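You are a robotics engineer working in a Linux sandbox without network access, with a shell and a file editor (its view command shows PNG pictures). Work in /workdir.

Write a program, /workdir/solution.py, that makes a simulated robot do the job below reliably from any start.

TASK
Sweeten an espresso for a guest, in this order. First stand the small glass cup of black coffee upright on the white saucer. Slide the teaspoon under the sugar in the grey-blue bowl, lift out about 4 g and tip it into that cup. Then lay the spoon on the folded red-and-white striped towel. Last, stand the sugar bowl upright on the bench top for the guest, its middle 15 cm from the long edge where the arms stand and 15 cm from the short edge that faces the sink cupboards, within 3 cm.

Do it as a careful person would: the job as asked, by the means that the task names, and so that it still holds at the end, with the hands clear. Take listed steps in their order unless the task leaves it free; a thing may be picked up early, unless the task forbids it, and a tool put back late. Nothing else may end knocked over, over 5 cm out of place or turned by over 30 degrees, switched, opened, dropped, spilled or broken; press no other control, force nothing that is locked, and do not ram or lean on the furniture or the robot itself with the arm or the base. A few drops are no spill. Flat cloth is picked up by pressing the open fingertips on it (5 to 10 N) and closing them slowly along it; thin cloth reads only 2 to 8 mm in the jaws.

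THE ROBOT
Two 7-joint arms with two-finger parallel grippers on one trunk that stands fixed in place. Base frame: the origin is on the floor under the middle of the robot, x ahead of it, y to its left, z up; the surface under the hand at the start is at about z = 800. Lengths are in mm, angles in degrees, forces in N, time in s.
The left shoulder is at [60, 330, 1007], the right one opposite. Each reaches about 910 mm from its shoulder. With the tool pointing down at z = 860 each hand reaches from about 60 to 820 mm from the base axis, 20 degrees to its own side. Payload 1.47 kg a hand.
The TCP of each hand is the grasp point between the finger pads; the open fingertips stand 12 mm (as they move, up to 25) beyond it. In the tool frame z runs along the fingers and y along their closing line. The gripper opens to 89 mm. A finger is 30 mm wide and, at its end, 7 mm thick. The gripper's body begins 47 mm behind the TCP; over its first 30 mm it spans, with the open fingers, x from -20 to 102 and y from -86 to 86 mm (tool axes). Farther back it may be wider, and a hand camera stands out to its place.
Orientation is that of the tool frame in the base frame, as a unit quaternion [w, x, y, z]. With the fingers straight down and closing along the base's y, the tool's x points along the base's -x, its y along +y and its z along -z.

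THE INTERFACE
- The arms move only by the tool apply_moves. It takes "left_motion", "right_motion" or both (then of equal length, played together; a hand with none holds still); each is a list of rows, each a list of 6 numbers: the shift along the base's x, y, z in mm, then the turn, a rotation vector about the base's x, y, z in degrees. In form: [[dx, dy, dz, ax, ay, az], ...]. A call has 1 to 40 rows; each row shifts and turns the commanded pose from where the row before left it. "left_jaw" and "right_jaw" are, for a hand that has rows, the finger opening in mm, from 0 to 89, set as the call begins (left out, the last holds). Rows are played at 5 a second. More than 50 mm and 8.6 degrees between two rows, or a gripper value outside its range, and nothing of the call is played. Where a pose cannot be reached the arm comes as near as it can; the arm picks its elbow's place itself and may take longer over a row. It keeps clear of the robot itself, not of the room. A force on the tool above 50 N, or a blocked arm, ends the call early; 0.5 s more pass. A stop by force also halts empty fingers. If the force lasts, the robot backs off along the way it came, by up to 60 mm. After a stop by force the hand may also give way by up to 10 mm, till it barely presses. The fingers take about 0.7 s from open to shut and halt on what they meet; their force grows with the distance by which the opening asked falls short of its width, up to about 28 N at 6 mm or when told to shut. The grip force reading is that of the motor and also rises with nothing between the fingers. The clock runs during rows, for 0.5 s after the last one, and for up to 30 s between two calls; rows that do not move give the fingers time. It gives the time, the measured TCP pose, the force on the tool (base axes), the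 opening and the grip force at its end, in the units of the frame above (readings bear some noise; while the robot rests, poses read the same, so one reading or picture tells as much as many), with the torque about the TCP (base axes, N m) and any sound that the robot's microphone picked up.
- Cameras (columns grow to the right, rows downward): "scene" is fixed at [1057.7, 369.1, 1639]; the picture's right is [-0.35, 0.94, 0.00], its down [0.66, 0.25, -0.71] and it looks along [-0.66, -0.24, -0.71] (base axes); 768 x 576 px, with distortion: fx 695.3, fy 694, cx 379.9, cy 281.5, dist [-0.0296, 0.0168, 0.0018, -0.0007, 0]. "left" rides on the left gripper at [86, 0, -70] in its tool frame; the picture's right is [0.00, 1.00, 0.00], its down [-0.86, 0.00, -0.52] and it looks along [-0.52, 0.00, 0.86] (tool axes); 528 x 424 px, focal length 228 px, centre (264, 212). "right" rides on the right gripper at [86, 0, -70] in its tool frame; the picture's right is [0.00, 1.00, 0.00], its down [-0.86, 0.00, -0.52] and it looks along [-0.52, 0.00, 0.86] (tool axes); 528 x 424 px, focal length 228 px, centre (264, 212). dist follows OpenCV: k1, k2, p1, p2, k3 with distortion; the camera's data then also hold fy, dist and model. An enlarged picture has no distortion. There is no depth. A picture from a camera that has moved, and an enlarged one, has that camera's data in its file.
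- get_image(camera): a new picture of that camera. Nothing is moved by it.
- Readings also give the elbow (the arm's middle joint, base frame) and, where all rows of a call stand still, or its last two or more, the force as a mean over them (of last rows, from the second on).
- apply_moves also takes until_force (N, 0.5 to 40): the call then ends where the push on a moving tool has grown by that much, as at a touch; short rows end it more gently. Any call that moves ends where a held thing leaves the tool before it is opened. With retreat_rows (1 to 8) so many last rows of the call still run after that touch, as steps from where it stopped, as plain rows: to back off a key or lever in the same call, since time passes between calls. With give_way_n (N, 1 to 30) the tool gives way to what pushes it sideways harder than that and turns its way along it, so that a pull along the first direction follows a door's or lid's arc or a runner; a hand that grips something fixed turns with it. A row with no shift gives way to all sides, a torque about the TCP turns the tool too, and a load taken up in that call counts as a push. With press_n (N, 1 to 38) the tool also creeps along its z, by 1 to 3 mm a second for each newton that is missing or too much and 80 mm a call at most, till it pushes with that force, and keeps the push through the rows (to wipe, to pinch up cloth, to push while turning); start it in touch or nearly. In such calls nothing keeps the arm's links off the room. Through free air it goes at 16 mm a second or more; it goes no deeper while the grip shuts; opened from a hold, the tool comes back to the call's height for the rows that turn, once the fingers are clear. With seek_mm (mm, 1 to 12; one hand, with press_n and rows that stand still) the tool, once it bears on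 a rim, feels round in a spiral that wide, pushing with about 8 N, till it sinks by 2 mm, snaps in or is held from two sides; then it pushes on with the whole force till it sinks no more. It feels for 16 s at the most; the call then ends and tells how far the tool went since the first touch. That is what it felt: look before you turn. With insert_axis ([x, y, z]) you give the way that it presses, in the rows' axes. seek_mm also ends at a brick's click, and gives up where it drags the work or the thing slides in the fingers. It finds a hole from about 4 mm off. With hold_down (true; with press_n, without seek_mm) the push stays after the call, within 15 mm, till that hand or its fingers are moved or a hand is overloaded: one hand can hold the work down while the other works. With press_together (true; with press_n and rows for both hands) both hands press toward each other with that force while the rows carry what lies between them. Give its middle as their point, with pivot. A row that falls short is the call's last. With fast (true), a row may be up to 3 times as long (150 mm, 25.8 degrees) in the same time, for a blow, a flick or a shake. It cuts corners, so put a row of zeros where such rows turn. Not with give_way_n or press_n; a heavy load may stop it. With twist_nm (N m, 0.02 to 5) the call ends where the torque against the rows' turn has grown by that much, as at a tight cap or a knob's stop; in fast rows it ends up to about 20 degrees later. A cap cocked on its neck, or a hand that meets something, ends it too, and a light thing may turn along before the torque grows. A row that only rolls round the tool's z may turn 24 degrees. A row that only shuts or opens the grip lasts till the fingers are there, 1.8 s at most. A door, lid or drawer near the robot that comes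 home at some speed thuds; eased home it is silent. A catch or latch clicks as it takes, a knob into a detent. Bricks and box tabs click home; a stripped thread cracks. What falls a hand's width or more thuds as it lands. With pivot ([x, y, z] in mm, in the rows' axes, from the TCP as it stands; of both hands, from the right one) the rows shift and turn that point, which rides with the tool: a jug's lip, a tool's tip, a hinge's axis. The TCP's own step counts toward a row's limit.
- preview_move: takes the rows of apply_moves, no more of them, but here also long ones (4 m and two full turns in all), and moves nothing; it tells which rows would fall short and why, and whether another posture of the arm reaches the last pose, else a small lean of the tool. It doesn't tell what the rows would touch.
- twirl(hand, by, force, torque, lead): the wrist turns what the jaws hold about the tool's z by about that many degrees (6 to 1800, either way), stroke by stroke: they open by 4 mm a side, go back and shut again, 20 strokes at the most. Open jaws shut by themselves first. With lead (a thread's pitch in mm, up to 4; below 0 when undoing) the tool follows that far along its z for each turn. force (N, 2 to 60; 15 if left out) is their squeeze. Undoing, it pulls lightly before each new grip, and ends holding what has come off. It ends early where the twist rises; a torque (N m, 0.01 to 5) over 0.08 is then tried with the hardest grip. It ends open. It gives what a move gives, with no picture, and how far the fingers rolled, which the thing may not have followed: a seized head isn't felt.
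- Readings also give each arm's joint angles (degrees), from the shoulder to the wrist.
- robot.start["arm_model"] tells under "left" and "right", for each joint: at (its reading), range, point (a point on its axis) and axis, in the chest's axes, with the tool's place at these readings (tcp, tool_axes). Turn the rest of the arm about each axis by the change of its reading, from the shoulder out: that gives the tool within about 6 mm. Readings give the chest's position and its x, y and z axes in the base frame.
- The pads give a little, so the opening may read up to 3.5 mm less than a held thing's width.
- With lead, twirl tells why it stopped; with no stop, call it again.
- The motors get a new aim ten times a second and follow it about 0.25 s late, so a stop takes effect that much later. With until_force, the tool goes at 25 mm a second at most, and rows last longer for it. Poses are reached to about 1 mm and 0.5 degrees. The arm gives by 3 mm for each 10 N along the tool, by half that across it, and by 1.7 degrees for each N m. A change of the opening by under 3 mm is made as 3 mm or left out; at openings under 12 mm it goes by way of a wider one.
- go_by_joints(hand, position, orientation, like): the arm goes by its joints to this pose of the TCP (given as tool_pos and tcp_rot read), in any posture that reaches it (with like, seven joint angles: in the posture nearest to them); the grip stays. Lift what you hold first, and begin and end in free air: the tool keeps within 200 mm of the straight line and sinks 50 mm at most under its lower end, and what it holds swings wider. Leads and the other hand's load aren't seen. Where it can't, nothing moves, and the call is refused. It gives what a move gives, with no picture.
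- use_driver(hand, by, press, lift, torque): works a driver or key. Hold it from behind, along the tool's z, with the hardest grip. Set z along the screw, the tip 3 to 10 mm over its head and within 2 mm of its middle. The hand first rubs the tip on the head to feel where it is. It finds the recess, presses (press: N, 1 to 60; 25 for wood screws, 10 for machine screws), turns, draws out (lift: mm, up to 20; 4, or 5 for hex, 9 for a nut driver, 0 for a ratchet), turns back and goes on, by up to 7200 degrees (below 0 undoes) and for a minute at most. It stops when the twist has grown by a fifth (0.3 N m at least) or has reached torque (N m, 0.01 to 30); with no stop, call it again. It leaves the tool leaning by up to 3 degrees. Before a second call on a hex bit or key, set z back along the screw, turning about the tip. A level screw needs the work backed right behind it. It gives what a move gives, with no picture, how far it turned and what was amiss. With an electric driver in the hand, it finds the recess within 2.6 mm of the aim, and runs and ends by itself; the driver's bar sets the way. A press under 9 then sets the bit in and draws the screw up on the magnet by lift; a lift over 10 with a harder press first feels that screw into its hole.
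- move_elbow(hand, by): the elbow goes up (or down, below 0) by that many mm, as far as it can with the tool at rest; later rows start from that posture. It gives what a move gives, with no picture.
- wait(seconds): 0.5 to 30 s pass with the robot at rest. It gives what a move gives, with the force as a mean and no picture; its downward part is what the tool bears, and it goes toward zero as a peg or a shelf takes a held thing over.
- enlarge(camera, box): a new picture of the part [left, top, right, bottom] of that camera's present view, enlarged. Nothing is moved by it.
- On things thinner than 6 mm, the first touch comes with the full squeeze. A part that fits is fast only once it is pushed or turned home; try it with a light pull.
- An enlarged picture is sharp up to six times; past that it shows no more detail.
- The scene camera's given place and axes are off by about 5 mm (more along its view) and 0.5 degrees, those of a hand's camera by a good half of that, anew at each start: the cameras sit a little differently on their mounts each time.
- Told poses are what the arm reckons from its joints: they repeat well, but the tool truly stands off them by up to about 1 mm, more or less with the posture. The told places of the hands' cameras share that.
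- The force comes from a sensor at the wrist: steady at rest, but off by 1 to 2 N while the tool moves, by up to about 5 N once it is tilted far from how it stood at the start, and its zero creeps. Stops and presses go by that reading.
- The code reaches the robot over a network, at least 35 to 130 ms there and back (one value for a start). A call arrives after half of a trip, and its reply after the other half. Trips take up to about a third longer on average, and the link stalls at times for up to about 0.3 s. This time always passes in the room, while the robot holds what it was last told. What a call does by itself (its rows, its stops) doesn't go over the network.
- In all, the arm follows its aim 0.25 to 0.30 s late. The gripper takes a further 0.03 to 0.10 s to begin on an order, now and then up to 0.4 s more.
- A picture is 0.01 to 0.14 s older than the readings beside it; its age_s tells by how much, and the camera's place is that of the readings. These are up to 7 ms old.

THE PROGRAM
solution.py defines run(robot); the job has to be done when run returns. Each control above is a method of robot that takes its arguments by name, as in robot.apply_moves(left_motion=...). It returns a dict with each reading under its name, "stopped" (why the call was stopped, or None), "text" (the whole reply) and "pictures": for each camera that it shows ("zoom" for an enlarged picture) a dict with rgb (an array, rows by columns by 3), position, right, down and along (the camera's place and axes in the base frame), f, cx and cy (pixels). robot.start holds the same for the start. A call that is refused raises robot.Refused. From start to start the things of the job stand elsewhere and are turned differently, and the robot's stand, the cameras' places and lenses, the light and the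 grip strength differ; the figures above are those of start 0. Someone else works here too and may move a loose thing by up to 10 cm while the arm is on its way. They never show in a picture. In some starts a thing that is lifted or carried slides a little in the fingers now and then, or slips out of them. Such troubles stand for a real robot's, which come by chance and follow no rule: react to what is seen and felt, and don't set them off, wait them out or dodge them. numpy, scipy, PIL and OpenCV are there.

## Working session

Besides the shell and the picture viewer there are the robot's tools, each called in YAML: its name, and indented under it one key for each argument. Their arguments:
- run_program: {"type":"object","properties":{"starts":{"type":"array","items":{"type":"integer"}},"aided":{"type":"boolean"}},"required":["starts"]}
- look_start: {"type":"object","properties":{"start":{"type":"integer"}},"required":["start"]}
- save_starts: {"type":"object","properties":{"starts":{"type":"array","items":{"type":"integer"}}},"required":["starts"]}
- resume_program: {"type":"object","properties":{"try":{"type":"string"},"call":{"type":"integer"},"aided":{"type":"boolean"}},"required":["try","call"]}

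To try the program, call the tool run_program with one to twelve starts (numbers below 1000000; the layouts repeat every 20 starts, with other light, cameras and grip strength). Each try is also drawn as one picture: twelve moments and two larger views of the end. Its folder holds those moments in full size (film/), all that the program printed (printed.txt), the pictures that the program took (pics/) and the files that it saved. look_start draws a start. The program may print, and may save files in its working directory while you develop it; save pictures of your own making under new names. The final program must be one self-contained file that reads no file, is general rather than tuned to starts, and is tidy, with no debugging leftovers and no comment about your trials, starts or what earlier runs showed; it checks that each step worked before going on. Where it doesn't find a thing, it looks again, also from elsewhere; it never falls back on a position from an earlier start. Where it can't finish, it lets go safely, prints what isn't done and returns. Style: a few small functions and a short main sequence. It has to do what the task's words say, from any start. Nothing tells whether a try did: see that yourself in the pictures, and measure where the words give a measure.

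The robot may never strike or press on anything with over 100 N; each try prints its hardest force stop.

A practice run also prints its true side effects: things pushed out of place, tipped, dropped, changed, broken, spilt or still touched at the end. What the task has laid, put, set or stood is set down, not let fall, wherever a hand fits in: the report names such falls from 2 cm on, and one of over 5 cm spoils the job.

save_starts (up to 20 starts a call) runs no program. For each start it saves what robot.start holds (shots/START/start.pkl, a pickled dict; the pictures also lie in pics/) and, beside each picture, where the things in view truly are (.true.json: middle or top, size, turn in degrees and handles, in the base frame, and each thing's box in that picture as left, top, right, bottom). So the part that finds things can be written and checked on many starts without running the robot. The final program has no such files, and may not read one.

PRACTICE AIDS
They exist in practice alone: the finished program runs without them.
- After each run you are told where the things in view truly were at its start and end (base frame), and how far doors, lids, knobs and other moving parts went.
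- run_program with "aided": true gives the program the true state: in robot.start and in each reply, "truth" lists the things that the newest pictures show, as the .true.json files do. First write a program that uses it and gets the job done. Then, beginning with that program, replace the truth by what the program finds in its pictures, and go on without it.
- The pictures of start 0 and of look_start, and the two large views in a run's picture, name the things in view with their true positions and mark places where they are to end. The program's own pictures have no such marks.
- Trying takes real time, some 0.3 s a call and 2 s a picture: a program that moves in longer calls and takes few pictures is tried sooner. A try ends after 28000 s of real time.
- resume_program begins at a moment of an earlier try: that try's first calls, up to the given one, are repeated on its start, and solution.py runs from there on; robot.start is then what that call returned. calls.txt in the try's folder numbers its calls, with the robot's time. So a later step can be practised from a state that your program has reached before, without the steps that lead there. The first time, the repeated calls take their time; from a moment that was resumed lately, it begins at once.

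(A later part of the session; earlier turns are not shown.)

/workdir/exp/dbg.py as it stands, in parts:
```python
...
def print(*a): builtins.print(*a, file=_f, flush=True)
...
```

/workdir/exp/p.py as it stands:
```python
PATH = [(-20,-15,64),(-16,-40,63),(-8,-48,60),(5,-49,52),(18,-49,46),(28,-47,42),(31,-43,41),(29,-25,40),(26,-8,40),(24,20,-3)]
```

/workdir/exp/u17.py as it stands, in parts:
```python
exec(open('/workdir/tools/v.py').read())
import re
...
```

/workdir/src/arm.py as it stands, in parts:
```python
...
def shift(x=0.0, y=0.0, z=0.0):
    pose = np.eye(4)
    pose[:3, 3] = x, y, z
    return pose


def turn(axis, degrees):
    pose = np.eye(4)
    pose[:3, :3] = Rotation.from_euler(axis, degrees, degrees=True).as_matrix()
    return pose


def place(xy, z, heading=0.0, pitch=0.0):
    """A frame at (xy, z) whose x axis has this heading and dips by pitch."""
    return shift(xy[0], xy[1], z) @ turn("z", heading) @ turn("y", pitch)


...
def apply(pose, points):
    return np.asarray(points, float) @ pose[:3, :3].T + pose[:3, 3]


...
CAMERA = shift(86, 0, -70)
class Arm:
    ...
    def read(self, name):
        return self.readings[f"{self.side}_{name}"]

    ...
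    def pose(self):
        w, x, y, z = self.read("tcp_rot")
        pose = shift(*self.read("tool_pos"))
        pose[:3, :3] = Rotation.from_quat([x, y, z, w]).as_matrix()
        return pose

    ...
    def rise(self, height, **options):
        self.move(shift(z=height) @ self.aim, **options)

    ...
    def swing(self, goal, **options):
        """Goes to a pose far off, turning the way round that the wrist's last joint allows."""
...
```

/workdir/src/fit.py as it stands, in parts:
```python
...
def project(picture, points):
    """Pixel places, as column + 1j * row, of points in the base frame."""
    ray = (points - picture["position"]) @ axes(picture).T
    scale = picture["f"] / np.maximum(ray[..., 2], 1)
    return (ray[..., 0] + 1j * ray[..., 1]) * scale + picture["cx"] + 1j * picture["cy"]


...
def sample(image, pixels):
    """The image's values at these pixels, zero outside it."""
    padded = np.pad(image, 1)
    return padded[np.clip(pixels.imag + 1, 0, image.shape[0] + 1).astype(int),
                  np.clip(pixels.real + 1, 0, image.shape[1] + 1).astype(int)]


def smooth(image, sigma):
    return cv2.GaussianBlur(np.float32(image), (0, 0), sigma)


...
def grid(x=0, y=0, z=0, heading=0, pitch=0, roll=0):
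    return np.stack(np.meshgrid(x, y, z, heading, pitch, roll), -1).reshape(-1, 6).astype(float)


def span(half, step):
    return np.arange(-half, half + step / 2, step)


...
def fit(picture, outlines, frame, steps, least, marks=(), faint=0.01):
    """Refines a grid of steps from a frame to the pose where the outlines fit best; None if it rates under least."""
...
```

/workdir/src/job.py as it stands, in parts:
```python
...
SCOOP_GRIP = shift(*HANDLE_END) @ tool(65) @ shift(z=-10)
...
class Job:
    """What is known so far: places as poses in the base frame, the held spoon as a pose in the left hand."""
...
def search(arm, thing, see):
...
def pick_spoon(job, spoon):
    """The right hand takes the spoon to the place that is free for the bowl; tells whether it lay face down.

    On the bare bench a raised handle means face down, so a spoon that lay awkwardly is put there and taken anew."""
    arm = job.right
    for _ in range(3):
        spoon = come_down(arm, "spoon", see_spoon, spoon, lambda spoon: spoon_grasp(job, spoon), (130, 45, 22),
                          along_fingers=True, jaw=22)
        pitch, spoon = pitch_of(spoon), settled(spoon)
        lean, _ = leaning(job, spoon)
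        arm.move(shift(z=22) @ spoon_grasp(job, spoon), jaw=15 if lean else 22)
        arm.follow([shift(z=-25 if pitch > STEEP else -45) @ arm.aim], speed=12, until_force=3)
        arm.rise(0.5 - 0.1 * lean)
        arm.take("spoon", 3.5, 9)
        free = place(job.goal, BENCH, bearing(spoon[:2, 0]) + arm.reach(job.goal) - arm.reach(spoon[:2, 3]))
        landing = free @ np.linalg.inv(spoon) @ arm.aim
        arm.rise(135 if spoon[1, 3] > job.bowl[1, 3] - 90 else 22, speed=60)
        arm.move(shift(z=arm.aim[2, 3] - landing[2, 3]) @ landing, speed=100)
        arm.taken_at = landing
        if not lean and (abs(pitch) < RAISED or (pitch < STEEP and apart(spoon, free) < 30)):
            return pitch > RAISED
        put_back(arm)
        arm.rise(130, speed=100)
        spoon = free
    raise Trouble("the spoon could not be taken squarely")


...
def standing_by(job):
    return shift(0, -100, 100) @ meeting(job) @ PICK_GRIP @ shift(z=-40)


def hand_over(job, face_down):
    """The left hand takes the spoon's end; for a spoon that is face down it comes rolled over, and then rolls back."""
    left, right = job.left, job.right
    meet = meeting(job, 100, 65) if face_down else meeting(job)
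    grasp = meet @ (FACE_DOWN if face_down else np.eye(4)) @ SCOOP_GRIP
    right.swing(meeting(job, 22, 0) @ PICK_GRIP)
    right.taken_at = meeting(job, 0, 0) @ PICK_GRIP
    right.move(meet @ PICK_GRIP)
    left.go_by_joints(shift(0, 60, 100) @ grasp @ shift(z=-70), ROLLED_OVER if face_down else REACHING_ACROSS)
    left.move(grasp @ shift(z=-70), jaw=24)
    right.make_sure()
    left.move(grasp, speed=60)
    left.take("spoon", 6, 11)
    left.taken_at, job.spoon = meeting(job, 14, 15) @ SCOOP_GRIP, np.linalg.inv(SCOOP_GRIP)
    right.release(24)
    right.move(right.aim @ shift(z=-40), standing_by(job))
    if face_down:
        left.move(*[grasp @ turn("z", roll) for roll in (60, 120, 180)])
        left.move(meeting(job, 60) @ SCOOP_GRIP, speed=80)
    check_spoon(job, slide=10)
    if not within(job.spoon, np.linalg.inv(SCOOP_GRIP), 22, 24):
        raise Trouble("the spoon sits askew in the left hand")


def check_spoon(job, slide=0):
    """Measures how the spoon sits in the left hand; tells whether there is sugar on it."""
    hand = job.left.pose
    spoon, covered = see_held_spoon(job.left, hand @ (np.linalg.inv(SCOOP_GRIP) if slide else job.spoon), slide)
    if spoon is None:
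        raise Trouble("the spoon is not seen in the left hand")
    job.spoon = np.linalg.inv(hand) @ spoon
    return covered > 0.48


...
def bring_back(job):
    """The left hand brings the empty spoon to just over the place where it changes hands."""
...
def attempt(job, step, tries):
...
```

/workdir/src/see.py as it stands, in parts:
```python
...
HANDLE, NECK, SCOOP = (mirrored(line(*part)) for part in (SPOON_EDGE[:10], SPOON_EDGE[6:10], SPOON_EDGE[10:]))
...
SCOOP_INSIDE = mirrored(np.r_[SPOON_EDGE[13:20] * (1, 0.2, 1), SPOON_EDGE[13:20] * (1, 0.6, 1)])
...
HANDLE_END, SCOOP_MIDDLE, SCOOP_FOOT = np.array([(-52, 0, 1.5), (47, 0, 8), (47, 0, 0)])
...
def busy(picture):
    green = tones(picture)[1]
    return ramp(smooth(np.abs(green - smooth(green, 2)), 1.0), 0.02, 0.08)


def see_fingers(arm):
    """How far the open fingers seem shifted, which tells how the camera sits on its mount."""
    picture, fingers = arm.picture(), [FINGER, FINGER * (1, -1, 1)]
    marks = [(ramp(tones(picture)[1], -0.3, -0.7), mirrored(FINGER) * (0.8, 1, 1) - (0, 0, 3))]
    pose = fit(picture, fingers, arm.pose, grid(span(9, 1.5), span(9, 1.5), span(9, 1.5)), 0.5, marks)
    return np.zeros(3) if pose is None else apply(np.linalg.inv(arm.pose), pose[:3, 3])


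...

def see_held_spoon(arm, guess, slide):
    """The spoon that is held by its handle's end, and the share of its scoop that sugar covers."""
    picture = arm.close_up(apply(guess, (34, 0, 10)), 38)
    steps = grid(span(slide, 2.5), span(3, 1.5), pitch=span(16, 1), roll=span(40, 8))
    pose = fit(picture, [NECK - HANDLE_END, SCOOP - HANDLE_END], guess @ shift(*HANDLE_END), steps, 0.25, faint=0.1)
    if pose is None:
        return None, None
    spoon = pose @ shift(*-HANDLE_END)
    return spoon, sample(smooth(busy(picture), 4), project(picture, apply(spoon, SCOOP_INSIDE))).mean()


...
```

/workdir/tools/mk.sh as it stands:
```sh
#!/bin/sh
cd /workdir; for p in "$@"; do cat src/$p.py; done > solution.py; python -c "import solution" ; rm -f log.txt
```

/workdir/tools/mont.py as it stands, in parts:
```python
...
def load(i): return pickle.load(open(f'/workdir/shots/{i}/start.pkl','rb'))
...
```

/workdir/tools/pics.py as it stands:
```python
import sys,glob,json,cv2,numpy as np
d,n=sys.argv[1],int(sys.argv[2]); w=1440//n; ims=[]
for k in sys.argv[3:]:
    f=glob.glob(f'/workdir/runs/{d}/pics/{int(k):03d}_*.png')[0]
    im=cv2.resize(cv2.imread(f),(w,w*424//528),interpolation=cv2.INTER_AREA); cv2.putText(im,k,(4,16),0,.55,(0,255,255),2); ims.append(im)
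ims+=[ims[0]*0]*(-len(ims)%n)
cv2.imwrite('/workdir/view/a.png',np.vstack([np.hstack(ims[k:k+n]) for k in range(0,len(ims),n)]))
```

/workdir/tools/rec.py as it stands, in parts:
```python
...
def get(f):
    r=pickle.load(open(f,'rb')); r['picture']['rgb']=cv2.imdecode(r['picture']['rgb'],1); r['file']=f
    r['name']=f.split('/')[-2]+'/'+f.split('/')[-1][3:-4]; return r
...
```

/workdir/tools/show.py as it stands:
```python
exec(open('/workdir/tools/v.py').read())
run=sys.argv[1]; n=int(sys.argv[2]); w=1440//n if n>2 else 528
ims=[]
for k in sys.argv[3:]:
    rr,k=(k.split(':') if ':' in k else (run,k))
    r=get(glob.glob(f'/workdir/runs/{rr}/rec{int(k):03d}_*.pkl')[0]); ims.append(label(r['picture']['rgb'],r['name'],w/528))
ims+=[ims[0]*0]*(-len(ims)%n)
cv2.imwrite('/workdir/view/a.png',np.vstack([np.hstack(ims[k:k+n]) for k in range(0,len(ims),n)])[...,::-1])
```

View /workdir/view/a.png

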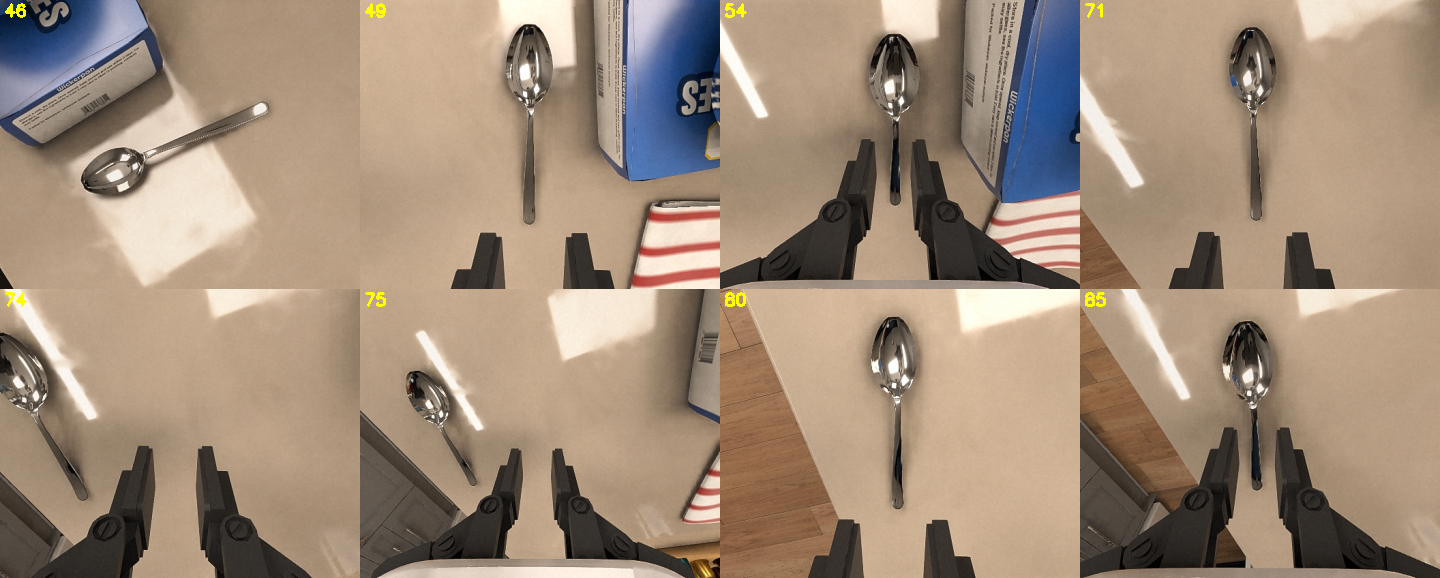

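```bash
cd /workdir && sed -n 119,134p runs/043_start413/calls.txt | awk '{printf "%s %s %s; ",$1,$2,substr($4,1,3)}'; cat > src/x.py <<'E'


def run(robot):
    job = Job(robot); job.goal = np.array([484., -277.]); job.left.corner = job.right.corner = job.goal - 150
    job.left.load, job.spoon = 'spoon', np.linalg.inv(SCOOP_GRIP)
    log('L', job.left.pose[:3, 3], job.left.read('joint angles'), job.left.read('elbow')); log('R', job.right.pose[:3, 3], job.right.read('joint angles'), job.right.read('elbow'))
    log(robot.start['stopped'])
    robot.get_image(camera='scene')
    try:
        bring_back(job)
        job.right.swing(standing_by(job), jaw=24)
    except Trouble as t:
        log(t, job.right.readings['text'])
    robot.get_image(camera='scene'); robot.get_image(camera='right')
E
tools/mk.sh arm fit see debug job x
```

```text
119 235.9 enl; 120 241.6 app; 121 241.6 get; 122 244.0 app; 123 245.0 go_; 124 245.8 app; 125 247.2 app; 126 249.9 go_; 127 250.7 app; 128 253.6 app; 129 255.4 app; 130 256.6 app; 131 258.2 app; 132 259.0 go_; 133 259.8 app; 134 261.1 app; 
```

resume_program:
  try: "043_start413"
  call: 128

```text
start 413: the program ran to its end; ended at 255 s after 4 calls; force stops 0; side effects: none; picture: runs/044_start413/film.png
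truly, at the start (base frame, mm): small glass cup middle [723.0, 235.0, 838.0], turned 155.0 degrees; saucer middle [458.0, 378.0, 810.0], turned -147.0 degrees; teaspoon middle [483.0, -184.0, 807.0], turned 173.0 degrees; sugar bowl middle [450.0, -50.0, 883.0], turned -90.0 degrees; folded tea towel middle [642.0, -27.0, 808.0], turned 170.0 degrees; coffee bench front top [470.0, 520.0, 800.0], turned -90.0 degrees; sugar box middle [450.0, -50.0, 827.0], turned -90.0 degrees; steam wand middle [721.0, 758.0, 940.0], turned to 0.0 degrees (shut 0.0, open 72.0)
truly, at the end (base frame, mm): small glass cup middle [447.0, 371.0, 844.0], turned -156.0 degrees; saucer middle [458.0, 378.0, 810.0], turned -147.0 degrees; teaspoon middle [436.0, -276.0, 807.0], turned -46.0 degrees; sugar bowl middle [451.0, -45.0, 883.0], turned -90.0 degrees; folded tea towel middle [642.0, -27.0, 808.0], turned 170.0 degrees; coffee bench front top [470.0, 520.0, 800.0], turned -90.0 degrees; sugar box middle [450.0, -50.0, 827.0], turned -90.0 degrees; decaf coffee capsule middle [824.0, -116.0, 818.0], turned 55.0 degrees; used dark coffee capsule middle [867.0, -301.0, 817.0], turned -90.0 degrees; vanilla coffee capsule middle [872.0, -169.0, 818.0], turned 105.0 degrees; steel waste bowl middle [870.0, -320.0, 835.0], turned -90.0 degrees; dark coffee capsule middle [833.0, -21.0, 818.0], turned -38.0 degrees; decaf coffee capsule middle [873.0, -118.0, 818.0], turned -180.0 degrees; used mild coffee capsule middle [874.0, -340.0, 817.0], turned -20.0 degrees
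truly, parts that move: steam wand turns from 0 (shut) to 72 (open) degrees: 0 at the start, 0 to 0 on the way, 0 at the end; milk spout turns from 0 (shut) to 75 (open) degrees: 0 at the start, 0 to 0 on the way, 0 at the end; froth dial turns from -60 (shut) to 60 (open) degrees: 60 at the start, 60 to 60 on the way, 60 at the end; latte machine capsule lid turns from 0 (shut) to 85 (open) degrees: -0 at the start, -0 to -0 on the way, -0 at the end; espresso button slides from 0 (shut) to 2 (open) mm: -0 at the start, -0 to -0 on the way, -0 at the end; long coffee button slides from 0 (shut) to 2 (open) mm: -0 at the start, -0 to -0 on the way, -0 at the end; latte button slides from 0 (shut) to 2 (open) mm: -0 at the start, -0 to -0 on the way, -0 at the end
```

```bash
cd /workdir && cat runs/044_start413/log.txt; cat runs/044_start413/calls.txt | tail -6; ls runs/044_start413/pics | tail; python - <<'E'
import cv2,glob,numpy as np
F=sorted(glob.glob('/workdir/runs/044_start413/pics/*scene.png'))[-2:]
cv2.imwrite('/workdir/view/a.png',np.hstack([cv2.imread(f)[60:500,0:560] for f in F]+[cv2.imread('/workdir/runs/043_start413/film/09_250s.png')[60:500,0:400]]))
E
```

```text
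L [ 465.3 -227.2  880.3] [83.2, 36.6, -38.6, 105.6, 119.3, 39.5, -62.2] [117.2, 128.1, 1217.9]
R [ 464.3 -422.9 1047.8] [13.1, -30.2, -30.8, 135.8, 7.4, 52.5, -52.7] [-40.0, -380.9, 1282.9]
None
   255.2 l [ 465. -226.  956.] h -40 F [0.0, -0.1, -0.3] w 0.0 [ 86  28 -41 106 109  37 -54] ez 1246 stopped in row 6 (left hand): the held thing left the tool; the commanded pose i
the spoon slipped out of the left hand t: 255.2
left_tool_pos: [465.4, -225.6, 955.5]
left_tcp_rot: [0.463, 0.851, -0.156, 0.191]
left_force: [0.0, -0.1, -0.3]
left_wrist_torque: [-0.03, -0.01, 0.02]
left_width: 0.0
left_grip_force: 21.8
left_joint angles: [85.9, 28.3, -41.4, 106.2, 109.4, 36.9, -54.1]
left_elbow: [107.0, 159.0, 1246.1]
right_tool_pos: [464.4, -422.9, 1047.8]
right_tcp_rot: [-0.069, 0.932, 0.271, 0.23]
right_force: [0.3, -0.1, 0.1]
right_wrist_torque: [-0.02, 0.06, 0.02]
right_width: 88.7
right_grip_force: 0.0
right_joint angles: [13.1, -30.2, -30.8, 135.7, 7.4, 52.5, -52.7]
right_elbow: [-40.0, -380.9, 1282.9]
left joints allow a turn about the tool's z of: [170.0, -230.0]
chest position: [0.0, 0.0, 1007.1]
chest axes: [[1.0, 0.0, 0.0], [0.0, 1.0, 0.0], [0.0, 0.0, 1.0]]
stopped in row 6 (left hand): the held thing left the tool; the commanded pose is now the measured one
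127 250.7 s apply_moves
128 253.6 s apply_moves
129 253.7 s get_image
130 255.2 s apply_moves
131 255.2 s get_image
132 255.3 s get_image
159_scene.json
159_scene.png
161_scene.json
161_scene.png
162_right.json
162_right.pngTraceback (most recent call last):
  File "<stdin>", line 3, in <module>
    return _nx.concatenate(arrs, 1, dtype=dtype, casting=casting)
           ~~~~~~~~~~~~~~~^^^^^^^^^^^^^^^^^^^^^^^^^^^^^^^^^^^^^^^
ValueError: all the input array dimensions except for the concatenation axis must match exactly, but along dimension 0, the array at index 0 has size 440 and the array at index 2 has size 340
```

View /workdir/view/a.png

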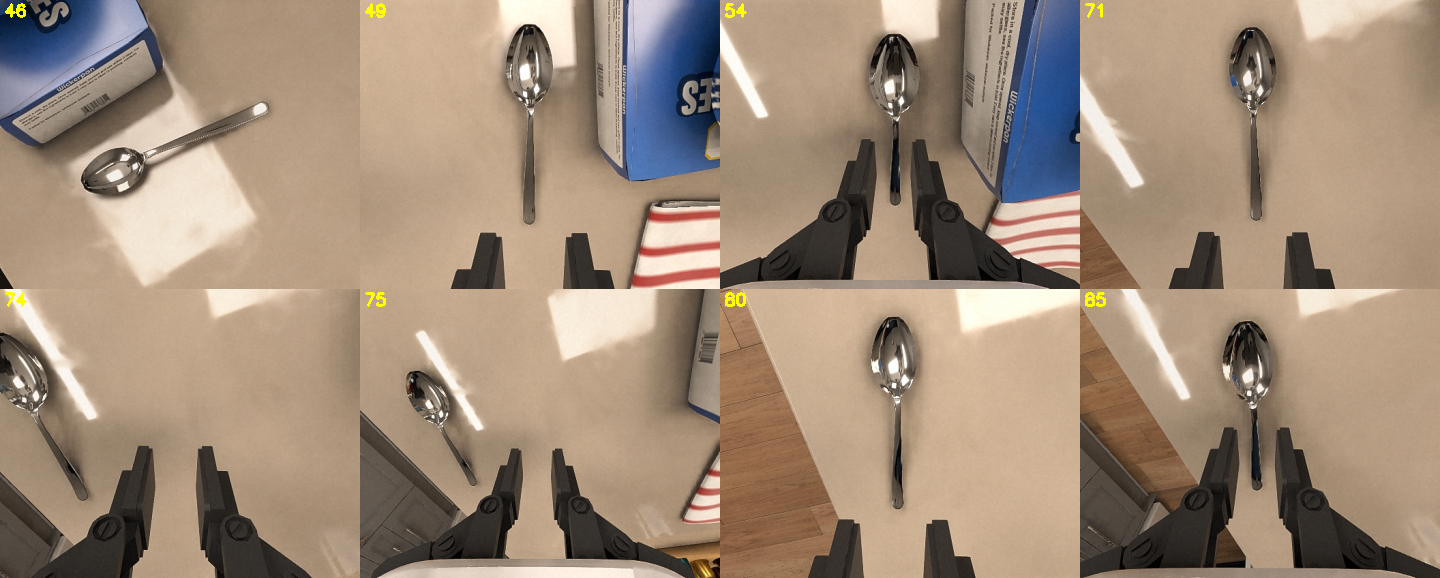

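```bash
cd /workdir && sed -i '/^        bring_back(job)$/d' src/x.py && tools/mk.sh arm fit see debug job x && python tools/pics.py 043_start413 4 104 110 $(ls runs/043_start413/pics | grep zoom.png | cut -c1-3 | awk '$1>123 && $1<152' | tail -6 | sed 's/^0*//')
```

```text
(no output)
```

resume_program:
  try: "043_start413"
  call: 128

```text
start 413: the program ran to its end; ended at 258 s after 4 calls; force stops 0; side effects: teaspoon tipped; teaspoon is still touched; sugar bowl is still touched; picture: runs/045_start413/film.png
truly, at the start (base frame, mm): small glass cup middle [723.0, 235.0, 838.0], turned 155.0 degrees; saucer middle [458.0, 378.0, 810.0], turned -147.0 degrees; teaspoon middle [483.0, -184.0, 807.0], turned 173.0 degrees; sugar bowl middle [450.0, -50.0, 883.0], turned -90.0 degrees; folded tea towel middle [642.0, -27.0, 808.0], turned 170.0 degrees; coffee bench front top [470.0, 520.0, 800.0], turned -90.0 degrees; sugar box middle [450.0, -50.0, 827.0], turned -90.0 degrees; steam wand middle [721.0, 758.0, 940.0], turned to 0.0 degrees (shut 0.0, open 72.0)
truly, at the end (base frame, mm): small glass cup middle [447.0, 371.0, 844.0], turned -156.0 degrees; saucer middle [458.0, 378.0, 810.0], turned -147.0 degrees; teaspoon middle [497.0, -274.0, 864.0], turned -52.0 degrees; sugar bowl middle [451.0, -39.0, 883.0], turned -90.0 degrees; folded tea towel middle [642.0, -27.0, 808.0], turned 170.0 degrees; coffee bench front top [470.0, 520.0, 800.0], turned -90.0 degrees; sugar box middle [450.0, -50.0, 827.0], turned -90.0 degrees; decaf coffee capsule middle [824.0, -116.0, 818.0], turned 55.0 degrees; used dark coffee capsule middle [867.0, -301.0, 817.0], turned -90.0 degrees; vanilla coffee capsule middle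 [872.0, -169.0, 818.0], turned 105.0 degrees; steel waste bowl middle [870.0, -320.0, 835.0], turned -90.0 degrees; used mild coffee capsule middle [874.0, -340.0, 817.0], turned -20.0 degrees; dark coffee capsule middle [833.0, -21.0, 818.0], turned -38.0 degrees; decaf coffee capsule middle [873.0, -118.0, 818.0], turned -180.0 degrees; wooden capsule tray middle [875.0, -95.0, 809.0], turned -93.0 degrees; mild coffee capsule middle [877.0, -69.0, 818.0], turned 104.0 degrees
truly, parts that move: steam wand turns from 0 (shut) to 72 (open) degrees: 0 at the start, 0 to 0 on the way, 0 at the end
```

View /workdir/view/a.png

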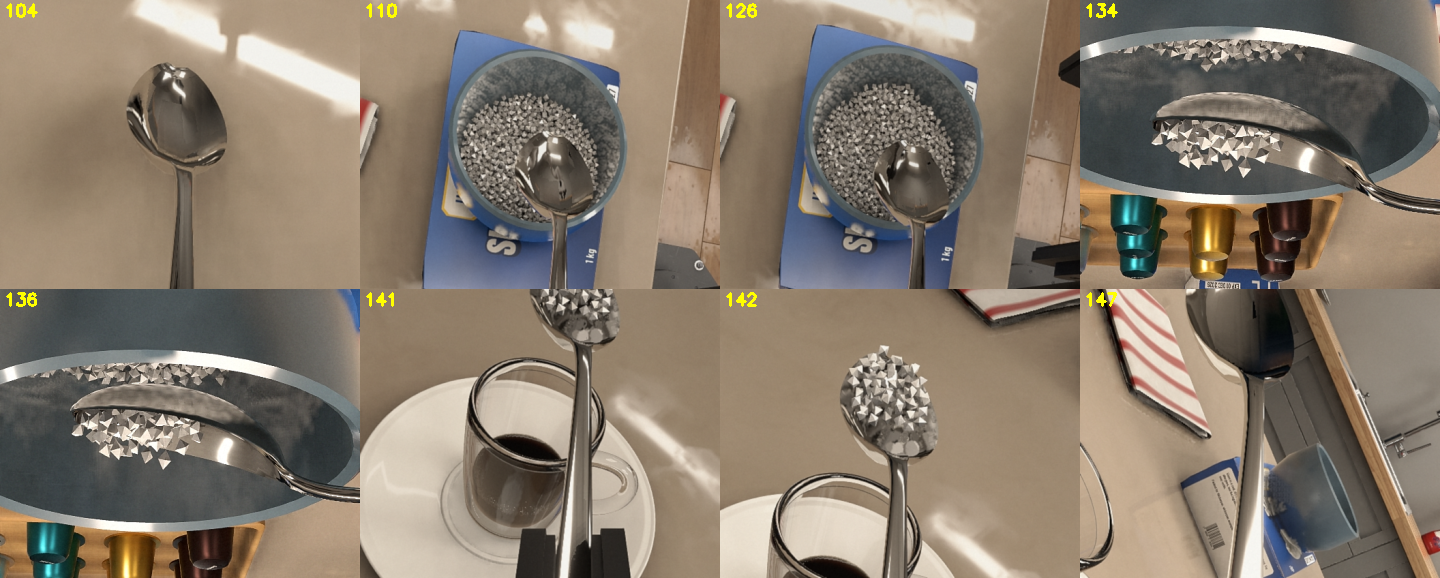

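```bash
cd /workdir && cat tools/v.py | head -30; cat runs/045_start413/log.txt | head -8; cat > exp/w1.py <<'E'
import json,glob,sys
exec(open('/workdir/src/arm.py').read()+open('/workdir/src/fit.py').read()+open('/workdir/src/see.py').read()+open('/workdir/src/job.py').read())
np.set_printoptions(precision=1,suppress=True,linewidth=200)
def log(*a): print(*a)
class Fake:
    def __init__(s,run,k):
        f=glob.glob(f'/workdir/runs/{run}/pics/{k:03d}_*.png')[0]; j=json.load(open(f[:-3]+'json'))
        s.p={k:np.array(v) if isinstance(v,list) else v for k,v in j.items()}; s.p['rgb']=cv2.imread(f)[...,::-1]
        C=np.eye(4); C[:3,0]=-s.p['down']; C[:3,1]=s.p['right']; C[:3,2]=s.p['along']; C[:3,3]=s.p['position']
        s.pose=C@np.linalg.inv(CAMERA@turn('y',-31))
    def close_up(s,*a): return s.p
    picture=close_up
def desc(sp):
    d=SCOOP_GRIP@sp; return apply(d,HANDLE_END)-HANDLE_END, Rotation.from_matrix(d[:3,:3]).as_euler('ZYX',degrees=True)
if __name__=='__main__':
    sp=np.linalg.inv(SCOOP_GRIP)
    for k,slide in ((104,10),(142,0),(147,0)):
        a=Fake('043_start413',k); r,c=see_held_spoon(a,a.pose@sp,slide); sp=np.linalg.inv(a.pose)@r; print(k,desc(sp),c)
    for k in (110,126,141,142,147):
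        a=Fake('043_start413',k); n=a.pose@np.linalg.inv(SCOOP_GRIP); print(k,a.pose[:3,3],Rotation.from_matrix(n[:3,:3]).as_euler('ZYX',degrees=True))
E
python exp/w1.py
```

```text
import sys,time,glob; sys.path.insert(0,'/workdir/tools')
from rec import *
exec(''.join(open(f'/workdir/src/{p}.py').read() for p in('arm','fit','see')))
np.set_printoptions(precision=2,suppress=True,linewidth=200)
def tcup(r): t=r['truth']['small glass cup']; return place(np.array(t['centre'][:2])-13*unit(t['yaw']),t['foot_top_z'][0],t['yaw'])
def tsaucer(r): return place(r['truth']['saucer']['centre'],800)
def tbowl(r): t=r['truth']['sugar bowl']; return place(t['centre'],t['foot_top_z'][0])
def tspoon(r): t=r['truth']['teaspoon']; return place(t['centre'],800 if t['foot_top_z'][0]<808 else 816,t['yaw'])
def ttowel(r): t=r['truth']['folded tea towel']; return place(t['centre'],800,t['yaw'])
def draw(im,p,outline,pose,col=(0,255,0)):
    e=project(p,apply(pose,outline.reshape(-1,3)))-.5-.5j
    for a,b in zip(e[::2],e[1::2]): cv2.line(im,(int(a.real*8),int(a.imag*8)),(int(b.real*8),int(b.imag*8)),col,1,cv2.LINE_AA,3)
    return im
import os,pickle
log=lambda *a:None
_c={}
def CORNER(r):
    run=r['name'].split('/')[0]; n=int(run.split('start')[1])%20
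    if not _c:
        import json
        for k in range(20):
            t=json.load(open(glob.glob(f'/workdir/shots/{k}/pics/*scene*.true.json')[0])); t=t['things'] if isinstance(t,dict) else t
            _c[k]=np.array([x for x in t if x['name']=='sugar box'][0]['centre'][:2])-(120,380)
    return _c[n]
class A:
    def __init__(s,r): s.r=r; s.pose=r['pose']; s.side=r['side']; s.corner=CORNER(r)
    serves=Arm.serves
    def picture(s): return s.r['picture']
    def close_up(s,*a): return s.r['picture']
    def holding(s): return s.r["holding"]
L [ 465.3 -227.2  880.3] [83.2, 36.6, -38.6, 105.6, 119.3, 39.5, -62.2] [117.2, 128.1, 1217.9]
R [ 464.3 -422.9 1047.8] [13.1, -30.2, -30.8, 135.8, 7.4, 52.5, -52.7] [-40.0, -380.9, 1282.9]
None
   257.5 r [ 497. -405.  997.] h -65 F [0.2, 0.4, 0.8] w 24.5 [ -5  10 -17 101  21  91  40] ez 1287 
   fit 0.63 of 0.25 [ 2.3  1.3  0.   0.   1.2 13.5]
104 (array([ 2.3,  1.3, -0. ]), array([ 0. ,  1.2, 13.5])) 0.2355232
   fit 0.53 of 0.25 [ 0.  -1.9  0.   0.  16.4 42.9]
142 (array([ 2.3, -0.5, -0.4]), array([ 4. , 17.2, 57. ])) 0.5648745
   fit 0.47 of 0.25 [ 0.   1.9  0.   0.  -1.1 35.7]
147 (array([2.7, 0.5, 1.1]), array([ 3. , 16.6, 92.4])) 0.6382497
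110 [ 452.1   82.8 1045.5] [-89.8  33.8 -14.2]
126 [ 449.9   81.9 1044.9] [-89.5  35.5 -14.1]
141 [378.  463.4 943.6] [-47.   -0.2 -14.4]
142 [378.1 463.  943.7] [-47.   -0.2 -14.4]
147 [378.5 466.  939.3] [-36.8  -9.  -63.9]
```

```bash
cd /workdir && cat tools/rec.py; cat > exp/w2.py <<'E'
exec(open('/workdir/tools/v.py').read())
exec(open('/workdir/src/job.py').read())
F=[f for f in sorted(glob.glob('/workdir/runs/0[34]*/rec*_held_spoonZ.pkl')) if int(f.split('/')[-2][:3])>=33]
out=[]
for f in F:
    r=get(f)
    if 'teaspoon' not in r['truth'] or r['args'][1]!=0: continue
    guess=r['args'][0]; p=r['picture']; res=[]
    for outl,steps in (([NECK,SCOOP],grid(0,span(3,1.5),pitch=span(16,1),roll=span(40,8))),([NECK,SCOOP],grid(0,span(3,1.5),pitch=span(16,1),roll=span(4,4))),([NECK,SCOOP],grid(0,span(3,1.5),pitch=span(16,1)))):
        sc=[]; log=lambda *a: sc.append(a[1])
        pose=fit(p,[o-HANDLE_END for o in outl],guess@shift(*HANDLE_END),steps,0,faint=.1)@shift(*-HANDLE_END)
        d=np.linalg.inv(guess)@pose; e=apply(np.linalg.inv(pose),r['truth']['teaspoon']['centre'])-(0,0,6)
        cov=sample(smooth(busy(p),4),project(p,apply(pose,SCOOP_INSIDE))).mean()
        res.append([sc[0],*Rotation.from_matrix(d[:3,:3]).as_euler('ZYX',degrees=True)[1:],e[2],cov])
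    out.append((r['name'],np.array(res)))
pickle.dump(out,open('/workdir/exp/w2.pkl','wb'))
X=np.array([o[1] for o in out]); loaded=X[:,2,4]>.48; print(len(X),loaded.sum())
for nm,m in (('loaded',loaded),('empty',~loaded)):
    for v in range(3): print(nm,v,'score',np.percentile(X[m,v,0],(0,5,50)),'pitch',np.percentile(X[m,v,1],(0,5,50,95,100)),'roll',np.percentile(X[m,v,2],(0,5,50,95,100)),'ez',np.percentile(X[m,v,3],(0,5,50,95,100)),'cov',np.percentile(X[m,v,4],(0,5,95,100)))
for n,x in out:
    if abs(x[0,2])>10 or abs(x[:,1]).max()>6 or x[:,0].min()<.33: print(n,*x)
E
time python exp/w2.py
```

```text
import sys, glob, pickle, cv2, numpy as np
sys.path.insert(0,'/workdir/tools')
from mont import mont
def get(f):
    r=pickle.load(open(f,'rb')); r['picture']['rgb']=cv2.imdecode(r['picture']['rgb'],1); r['file']=f
    r['name']=f.split('/')[-2]+'/'+f.split('/')[-1][3:-4]; return r
def recs(tag,runs='*'): 
    for f in sorted(glob.glob(f'/workdir/runs/{runs}/rec[0-9][0-9][0-9]_{tag}.pkl')): yield get(f)
def label(im,s,sc=1):
    im=cv2.resize(im,None,fx=sc,fy=sc,interpolation=cv2.INTER_AREA) if sc!=1 else im.copy()
    cv2.putText(im,s,(3,12),0,0.4,(0,0,0),3); cv2.putText(im,s,(3,12),0,0.4,(255,255,0),1); return im
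if __name__=='__main__':
    mont([label(r['picture']['rgb'],r['name'],float(sys.argv[4])) for r in recs(sys.argv[2],sys.argv[1])],int(sys.argv[3]),'rec')
80 40
loaded 0 score [0.47 0.5  0.56] pitch [-3.42 -2.26  0.43  7.22 14.09] roll [-12.4   -7.13  -0.67   7.29   7.84] ez [-2.52 -1.64  0.93  3.68  9.63] cov [0.65 0.68 0.85 0.86]
loaded 1 score [0.48 0.5  0.55] pitch [-3.39 -2.18  0.45  7.21 14.06] roll [-8.69 -7.12 -0.3   6.01  8.72] ez [-2.49 -1.52  0.93  3.72  9.62] cov [0.64 0.69 0.85 0.88]
loaded 2 score [0.45 0.46 0.53] pitch [-3.05 -2.14  0.1   5.61 14.11] roll [-0. -0.  0.  0.  0.] ez [-2.22 -1.69  0.55  3.69  9.61] cov [0.65 0.7  0.84 0.87]
empty 0 score [0.43 0.53 0.61] pitch [-4.15 -1.66  0.16  3.82  5.83] roll [-14.92 -12.79   0.43   8.5   12.46] ez [-2.37 -1.5   0.7   2.35  6.86] cov [0.12 0.19 0.35 0.37]
empty 1 score [0.36 0.53 0.59] pitch [-4.55 -1.62  0.19  3.86  5.57] roll [-10.67  -7.25   0.56   8.62  10.31] ez [-2.35 -1.54  0.53  2.42  6.69] cov [0.14 0.19 0.34 0.37]
empty 2 score [0.34 0.44 0.56] pitch [-2.83 -1.82  0.23  4.78  7.78] roll [-0. -0. -0.  0.  0.] ez [-2.51 -1.5   0.87  2.38  8.56] cov [0.09 0.2  0.35 0.37]
035_start210/029_held_spoonZ [0.57 7.1  3.4  1.5  0.73] [0.58 7.08 3.57 1.49 0.73] [ 0.57  5.38 -0.   -0.    0.73]
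037_start301/028_held_spoonZ [  0.54  -0.49 -14.92   1.66   0.31] [ 0.54 -1.4  -5.74  0.36  0.3 ] [ 0.46 -0.3  -0.    1.15  0.34]
038_start206/026_held_spoonZ [ 0.52  9.61 -5.29  3.3   0.82] [ 0.52  9.63 -4.94  3.31  0.82] [ 0.46 10.04  0.    3.62  0.82]
038_start310/027_held_spoonZ [  0.53  -0.31 -12.4    1.08   0.8 ] [ 0.53 -1.61 -0.31 -0.    0.81] [ 0.52 -1.51 -0.    0.1   0.81]
038_start310/028_held_spoonZ [ 0.6  -1.39 12.46  0.5   0.27] [ 0.56 -1.5  10.19  0.33  0.28] [0.53 0.27 0.   1.54 0.28]
040_start213/084_held_spoonZ [ 0.5  14.09  1.69  9.63  0.65] [ 0.51 14.06  1.51  9.62  0.64] [ 0.48 14.11 -0.    9.61  0.65]
040_start213/085_held_spoonZ [  0.43  -4.15 -14.2    6.86   0.12] [ 0.36 -4.55 -8.9   6.69  0.14] [ 0.34 -0.61 -0.    8.56  0.09]
041_start213/053_held_spoonZ [  0.63   5.83 -12.72  -0.05   0.31] [  0.58   5.57 -10.67  -0.39   0.31] [ 0.41  7.78 -0.    1.3   0.32]
041_start305/039_held_spoonZ [ 0.56  2.78 10.78  0.23  0.27] [ 0.54  2.66 10.31  0.09  0.27] [0.48 4.27 0.   1.68 0.23]
real	0m42.687s
user	0m34.661s
sys	0m4.062s
```

```bash
cd /workdir && python - <<'E'
p='src/see.py'; s=open(p).read()
old='''    """The spoon that is held by its handle's end, and the share of its scoop that sugar covers."""
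    picture = arm.close_up(apply(guess, (34, 0, 10)), 38)
    steps = grid(span(slide, 2.5), span(3, 1.5), pitch=span(16, 1), roll=span(40, 8))
'''
new='''    """The spoon that is held by its handle's end, and the share of its scoop that sugar covers.

    A heap blurs the scoop's outline, so slide and roll are only sought widely for a spoon known to be empty."""
    picture = arm.close_up(apply(guess, (34, 0, 10)), 38)
    slide, roll = (span(10, 2.5), span(24, 8)) if empty else (0, span(4, 4))
    steps = grid(slide, span(3, 1.5), pitch=span(16, 1), roll=roll)
'''
assert old in s; s=s.replace(old,new).replace('def see_held_spoon(arm, guess, slide):','def see_held_spoon(arm, guess, empty):')
open(p,'w').write(s)
p='src/job.py'; s=open(p).read()
s=s.replace('check_spoon(job, slide=10)','check_spoon(job, empty=True)').replace('def check_spoon(job, slide=0):','def check_spoon(job, empty=False):')
old='''(np.linalg.inv(SCOOP_GRIP) if slide else job.spoon), slide)'''
new='''(np.linalg.inv(SCOOP_GRIP) if empty else job.spoon), empty)'''
assert old in s; s=s.replace(old,new)
open(p,'w').write(s)
E
python exp/w1.py | head -6
cat > src/x.py <<'E'


def run(robot):
    job = Job(robot); job.goal = np.array([430., -280.]); job.left.corner = job.right.corner = job.goal - 150
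    job.bowl, job.cup = place((400, -50), 854), place((457, 331), 806)
    job.right.camera_error = see_fingers(job.right)
    try:
        pick_spoon(job, search(job.right, "spoon", see_spoon))
    except Trouble as t:
        log(t, job.right.readings['text'])
    job.right.picture()
E
tools/mk.sh arm fit see debug job x
```

```text
   fit 0.62 of 0.25 [ 2.6  1.2  0.   0.   1.5 14.1]
104 (array([ 2.6,  1.2, -0. ]), array([ 0. ,  1.5, 14.1])) 0.22563195
   fit 0.49 of 0.25 [ 0.  -0.7  0.   0.   1.1 -0. ]
142 (array([ 2.6,  0.5, -0.2]), array([ 0.3,  2.6, 14.1])) 0.74132407
   fit 0.44 of 0.25 [ 0.   1.9  0.   0.  -3.1  7.9]
147 (array([2.7, 2.4, 0.3]), array([-0.5, -0.3, 21.9])) 0.12149179
```

resume_program:
  try: "043_start420"
  call: 141
  aided: true

```text
start 420: the program ran to its end; ended at 291 s after 15 calls; force stops 0; side effects: none; picture: runs/046_start420/film.png
truly, at the start (base frame, mm): small glass cup middle [565.0, 483.0, 838.0], turned 179.0 degrees; saucer middle [457.0, 331.0, 810.0], turned 73.0 degrees; teaspoon middle [334.0, -188.0, 807.0], turned -165.0 degrees; sugar bowl middle [400.0, -50.0, 883.0], turned -90.0 degrees; folded tea towel middle [604.0, -31.0, 808.0], turned -61.0 degrees; coffee bench front top [420.0, 520.0, 800.0], turned -90.0 degrees; sugar box middle [400.0, -50.0, 827.0], turned -90.0 degrees; froth dial middle [842.0, 186.0, 1029.0], turned to 60.0 degrees (shut -60.0, open 60.0)
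truly, at the end (base frame, mm): small glass cup middle [450.0, 340.0, 844.0], turned 126.0 degrees; saucer middle [457.0, 331.0, 810.0], turned 73.0 degrees; teaspoon middle [346.0, -153.0, 807.0], turned -44.0 degrees; sugar bowl middle [400.0, -49.0, 883.0], turned -91.0 degrees; folded tea towel middle [604.0, -31.0, 808.0], turned -61.0 degrees; coffee bench front top [420.0, 520.0, 800.0], turned -90.0 degrees; sugar box middle [400.0, -50.0, 827.0], turned -90.0 degrees; cup size dial middle [632.0, 745.0, 1063.0], turned to -50.0 degrees (shut -50.0, open 50.0); double-wall glass mug middle [807.0, 463.0, 852.0], turned -6.0 degrees; steam machine brew button middle [638.0, 747.0, 1031.0], slid to -0.0 (shut 0.0, open 2.0); used vanilla coffee capsule middle [617.0, 687.0, 814.0], turned -86.0 degrees; decaf coffee capsule middle [774.0, -116.0, 818.0], turned 55.0 degrees; steam wand middle [671.0, 757.0, 940.0], turned to 0.0 degrees (shut 0.0, open 72.0); froth dial middle [842.0, 186.0, 1029.0], turned to 60.0 degrees (shut -60.0, open 60.0)
truly, parts that move: froth dial turns from -60 (shut) to 60 (open) degrees: 60 at the start, 60 to 60 on the way, 60 at the end; latte machine capsule lid turns from 0 (shut) to 85 (open) degrees: -0 at the start, -0 to -0 on the way, -0 at the end; frother button slides from 0 (shut) to 2 (open) mm: -0 at the start, -0 to -0 on the way, -0 at the end; steam machine brew button slides from 0 (shut) to 2 (open) mm: -0 at the start, -0 to -0 on the way, -0 at the end; cup size dial turns from -50 (shut) to 50 (open) degrees: -50 at the start, -50 to -50 on the way, -50 at the end; steam wand turns from 0 (shut) to 72 (open) degrees: 0 at the start, 0 to 0 on the way, 0 at the end; folding cup shelf turns from 0 (shut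) to 92 (open) degrees: 92 at the start, 92 to 92 on the way, 92 at the end; steam machine power switch turns from -22 (shut) to 22 (open) degrees: 22 at the start, 22 to 22 on the way, 22 at the end
```

```bash
cd /workdir && grep -v "rec \|fit\|shades" runs/046_start420/log.txt | head -24 | cut -c1-170; python tools/show.py 046_start420 3 3 6 7
```

```text
SEE fingers [ 0.5 -1.3  3. ]
   267.6 r [ 448. -327. 1049.] h 58 F [-0.6, -0.5, 0.2] w 88.8 [ 24 -32 -31 135  10  60 -67] ez 1279 
SEE spoon [ 347.4 -154.7  802.6] -46 err [ 1.4 -1.7]
   278.1 r [ 322. -206.  944.] h -48 F [-0.3, -0.8, -0.1] w 21.6 [  5 -50  10 165  30  55  43] ez 1234 
SEE spoon [ 346.9 -149.6  799.5] -44 err [0.9 3.4]
   283.1 r [ 334. -174.  864.] h -46 F [-0.5, -0.6, -0.3] w 21.6 [ 14 -33  13 170  43  31  35] ez 1281 
SEE spoon [ 347.5 -150.9  800.2] -44 err [1.5 2.1]
   285.5 r [ 339. -166.  844.] h -46 F [-0.5, -0.6, 0.0] w 21.6 [ 17 -26  14 169  48  24  33] ez 1293 
SEE spoon [ 347.7 -150.9  800.1] -44 err [1.7 2.1]
   287.8 r [ 343. -161.  845.] h -46 F [-0.3, -3.7, -0.4] w 14.5 [ 17 -24  14 168  48  24  32] ez 1295 
   289.0 r [ 344. -161.  844.] h -46 F [-0.2, -4.2, 0.0] w 14.5 [ 18 -24  14 168  49  23  32] ez 1296 stopped in row 3 (right hand): the force on the tool changed by as m
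   289.8 r [ 344. -161.  843.] h -46 F [-0.5, -3.7, 1.4] w 14.5 [ 18 -24  13 168  49  23  32] ez 1296 
   291.1 r [ 344. -160.  843.] h -46 F [-0.7, -0.8, -0.1] w 0.0 [ 18 -23  14 167  48  23  32] ez 1296 
the right hand did not get the spoon t: 291.1
left_tool_pos: [450.0, 391.3, 1048.2]
left_tcp_rot: [0.094, 0.894, -0.378, 0.223]
left_force: [0.1, -0.4, 1.1]
left_mean force: [0.24, -0.34, 1.08]
left_wrist_torque: [0.1, 0.06, 0.0]
left_width: 88.8
left_grip_force: 0.0
left_joint angles: [19.0, -33.1, -33.6, 135.9, 7.0, 57.4, -61.4]
left_elbow: [-46.8, 397.9, 1275.9]
right_tool_pos: [343.7, -159.7, 842.6]
```

View /workdir/view/a.png

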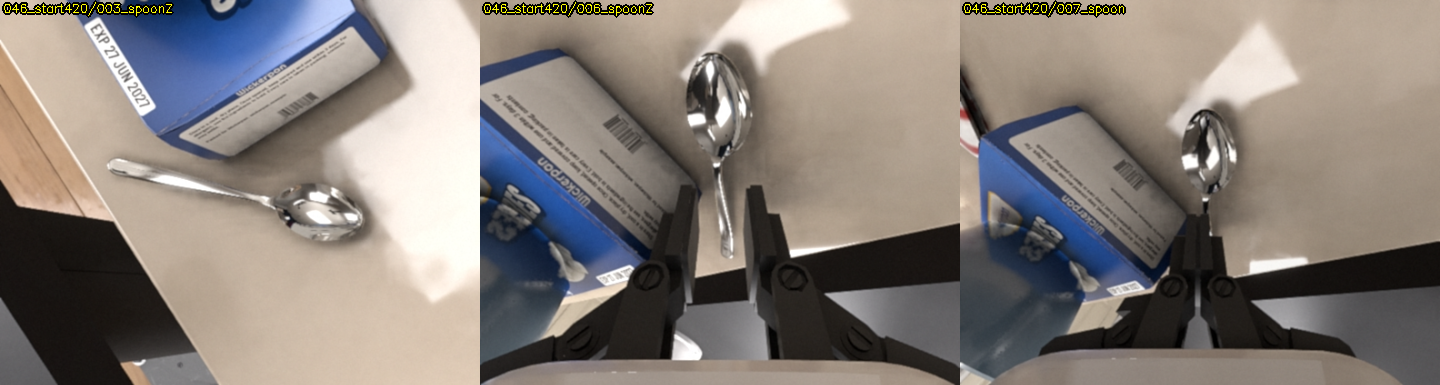

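```bash
cd /workdir && python - <<'E'
p='src/job.py'; s=open(p).read()
old='''speed=12, until_force=3)
        arm.rise(0.5 - 0.1 * lean)'''
new='''speed=12, until_force=3 + 0.2 * lean)
        arm.rise(0.5 - 0.1 * lean)'''
assert old in s; s=s.replace(old,new)
open(p,'w').write(s)
E
cat > src/x.py <<'E'


def run(robot):
    job = Job(robot); job.goal = np.array([430., -280.]); job.left.corner = job.right.corner = job.goal - 150
    job.bowl, job.cup = place((400, -50), 854), place((457, 331), 806); job.sugar = 'in the cup'
    job.right.camera_error = see_fingers(job.right)
    attempt(job, lay_spoon, 4)
E
tools/mk.sh arm fit see debug job x
```

```text
(no output)
```

resume_program:
  try: "043_start420"
  call: 141
  aided: true

```text
start 420: the program ran to its end; ended at 356 s after 55 calls; force stops 0; side effects: none; picture: runs/047_start420/film.png
truly, at the start (base frame, mm): small glass cup middle [565.0, 483.0, 838.0], turned 179.0 degrees; saucer middle [457.0, 331.0, 810.0], turned 73.0 degrees; teaspoon middle [334.0, -188.0, 807.0], turned -165.0 degrees; sugar bowl middle [400.0, -50.0, 883.0], turned -90.0 degrees; folded tea towel middle [604.0, -31.0, 808.0], turned -61.0 degrees; coffee bench front top [420.0, 520.0, 800.0], turned -90.0 degrees; sugar box middle [400.0, -50.0, 827.0], turned -90.0 degrees; froth dial middle [842.0, 186.0, 1029.0], turned to 60.0 degrees (shut -60.0, open 60.0)
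truly, at the end (base frame, mm): small glass cup middle [450.0, 340.0, 844.0], turned 126.0 degrees; saucer middle [457.0, 331.0, 810.0], turned 73.0 degrees; teaspoon middle [607.0, -31.0, 824.0], turned 26.0 degrees; sugar bowl middle [400.0, -50.0, 883.0], turned -91.0 degrees; folded tea towel middle [604.0, -31.0, 808.0], turned -61.0 degrees; coffee bench front top [420.0, 520.0, 800.0], turned -90.0 degrees; sugar box middle [400.0, -50.0, 827.0], turned -90.0 degrees; dark coffee capsule middle [783.0, -21.0, 818.0], turned -38.0 degrees; decaf coffee capsule middle [774.0, -116.0, 818.0], turned 55.0 degrees; dark coffee capsule middle [828.0, -25.0, 818.0], turned 62.0 degrees; mild coffee capsule middle [827.0, -69.0, 818.0], turned 104.0 degrees; decaf coffee capsule middle [823.0, -118.0, 818.0], turned -180.0 degrees; wooden capsule tray middle [825.0, -95.0, 809.0], turned -93.0 degrees; vanilla coffee capsule middle [822.0, -169.0, 818.0], turned 105.0 degrees; dark coffee capsule middle [876.0, -27.0, 818.0], turned 108.0 degrees; mild coffee capsule middle [875.0, -73.0, 818.0], turned 19.0 degrees
truly, parts that move: froth dial turns from -60 (shut) to 60 (open) degrees: 60 at the start, 60 to 60 on the way, 60 at the end; cup size dial turns from -50 (shut) to 50 (open) degrees: -50 at the start, -50 to -50 on the way, -50 at the end; steam machine brew button slides from 0 (shut) to 2 (open) mm: -0 at the start, -0 to -0 on the way, -0 at the end; steam wand turns from 0 (shut) to 72 (open) degrees: 0 at the start, 0 to 0 on the way, 0 at the end
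```

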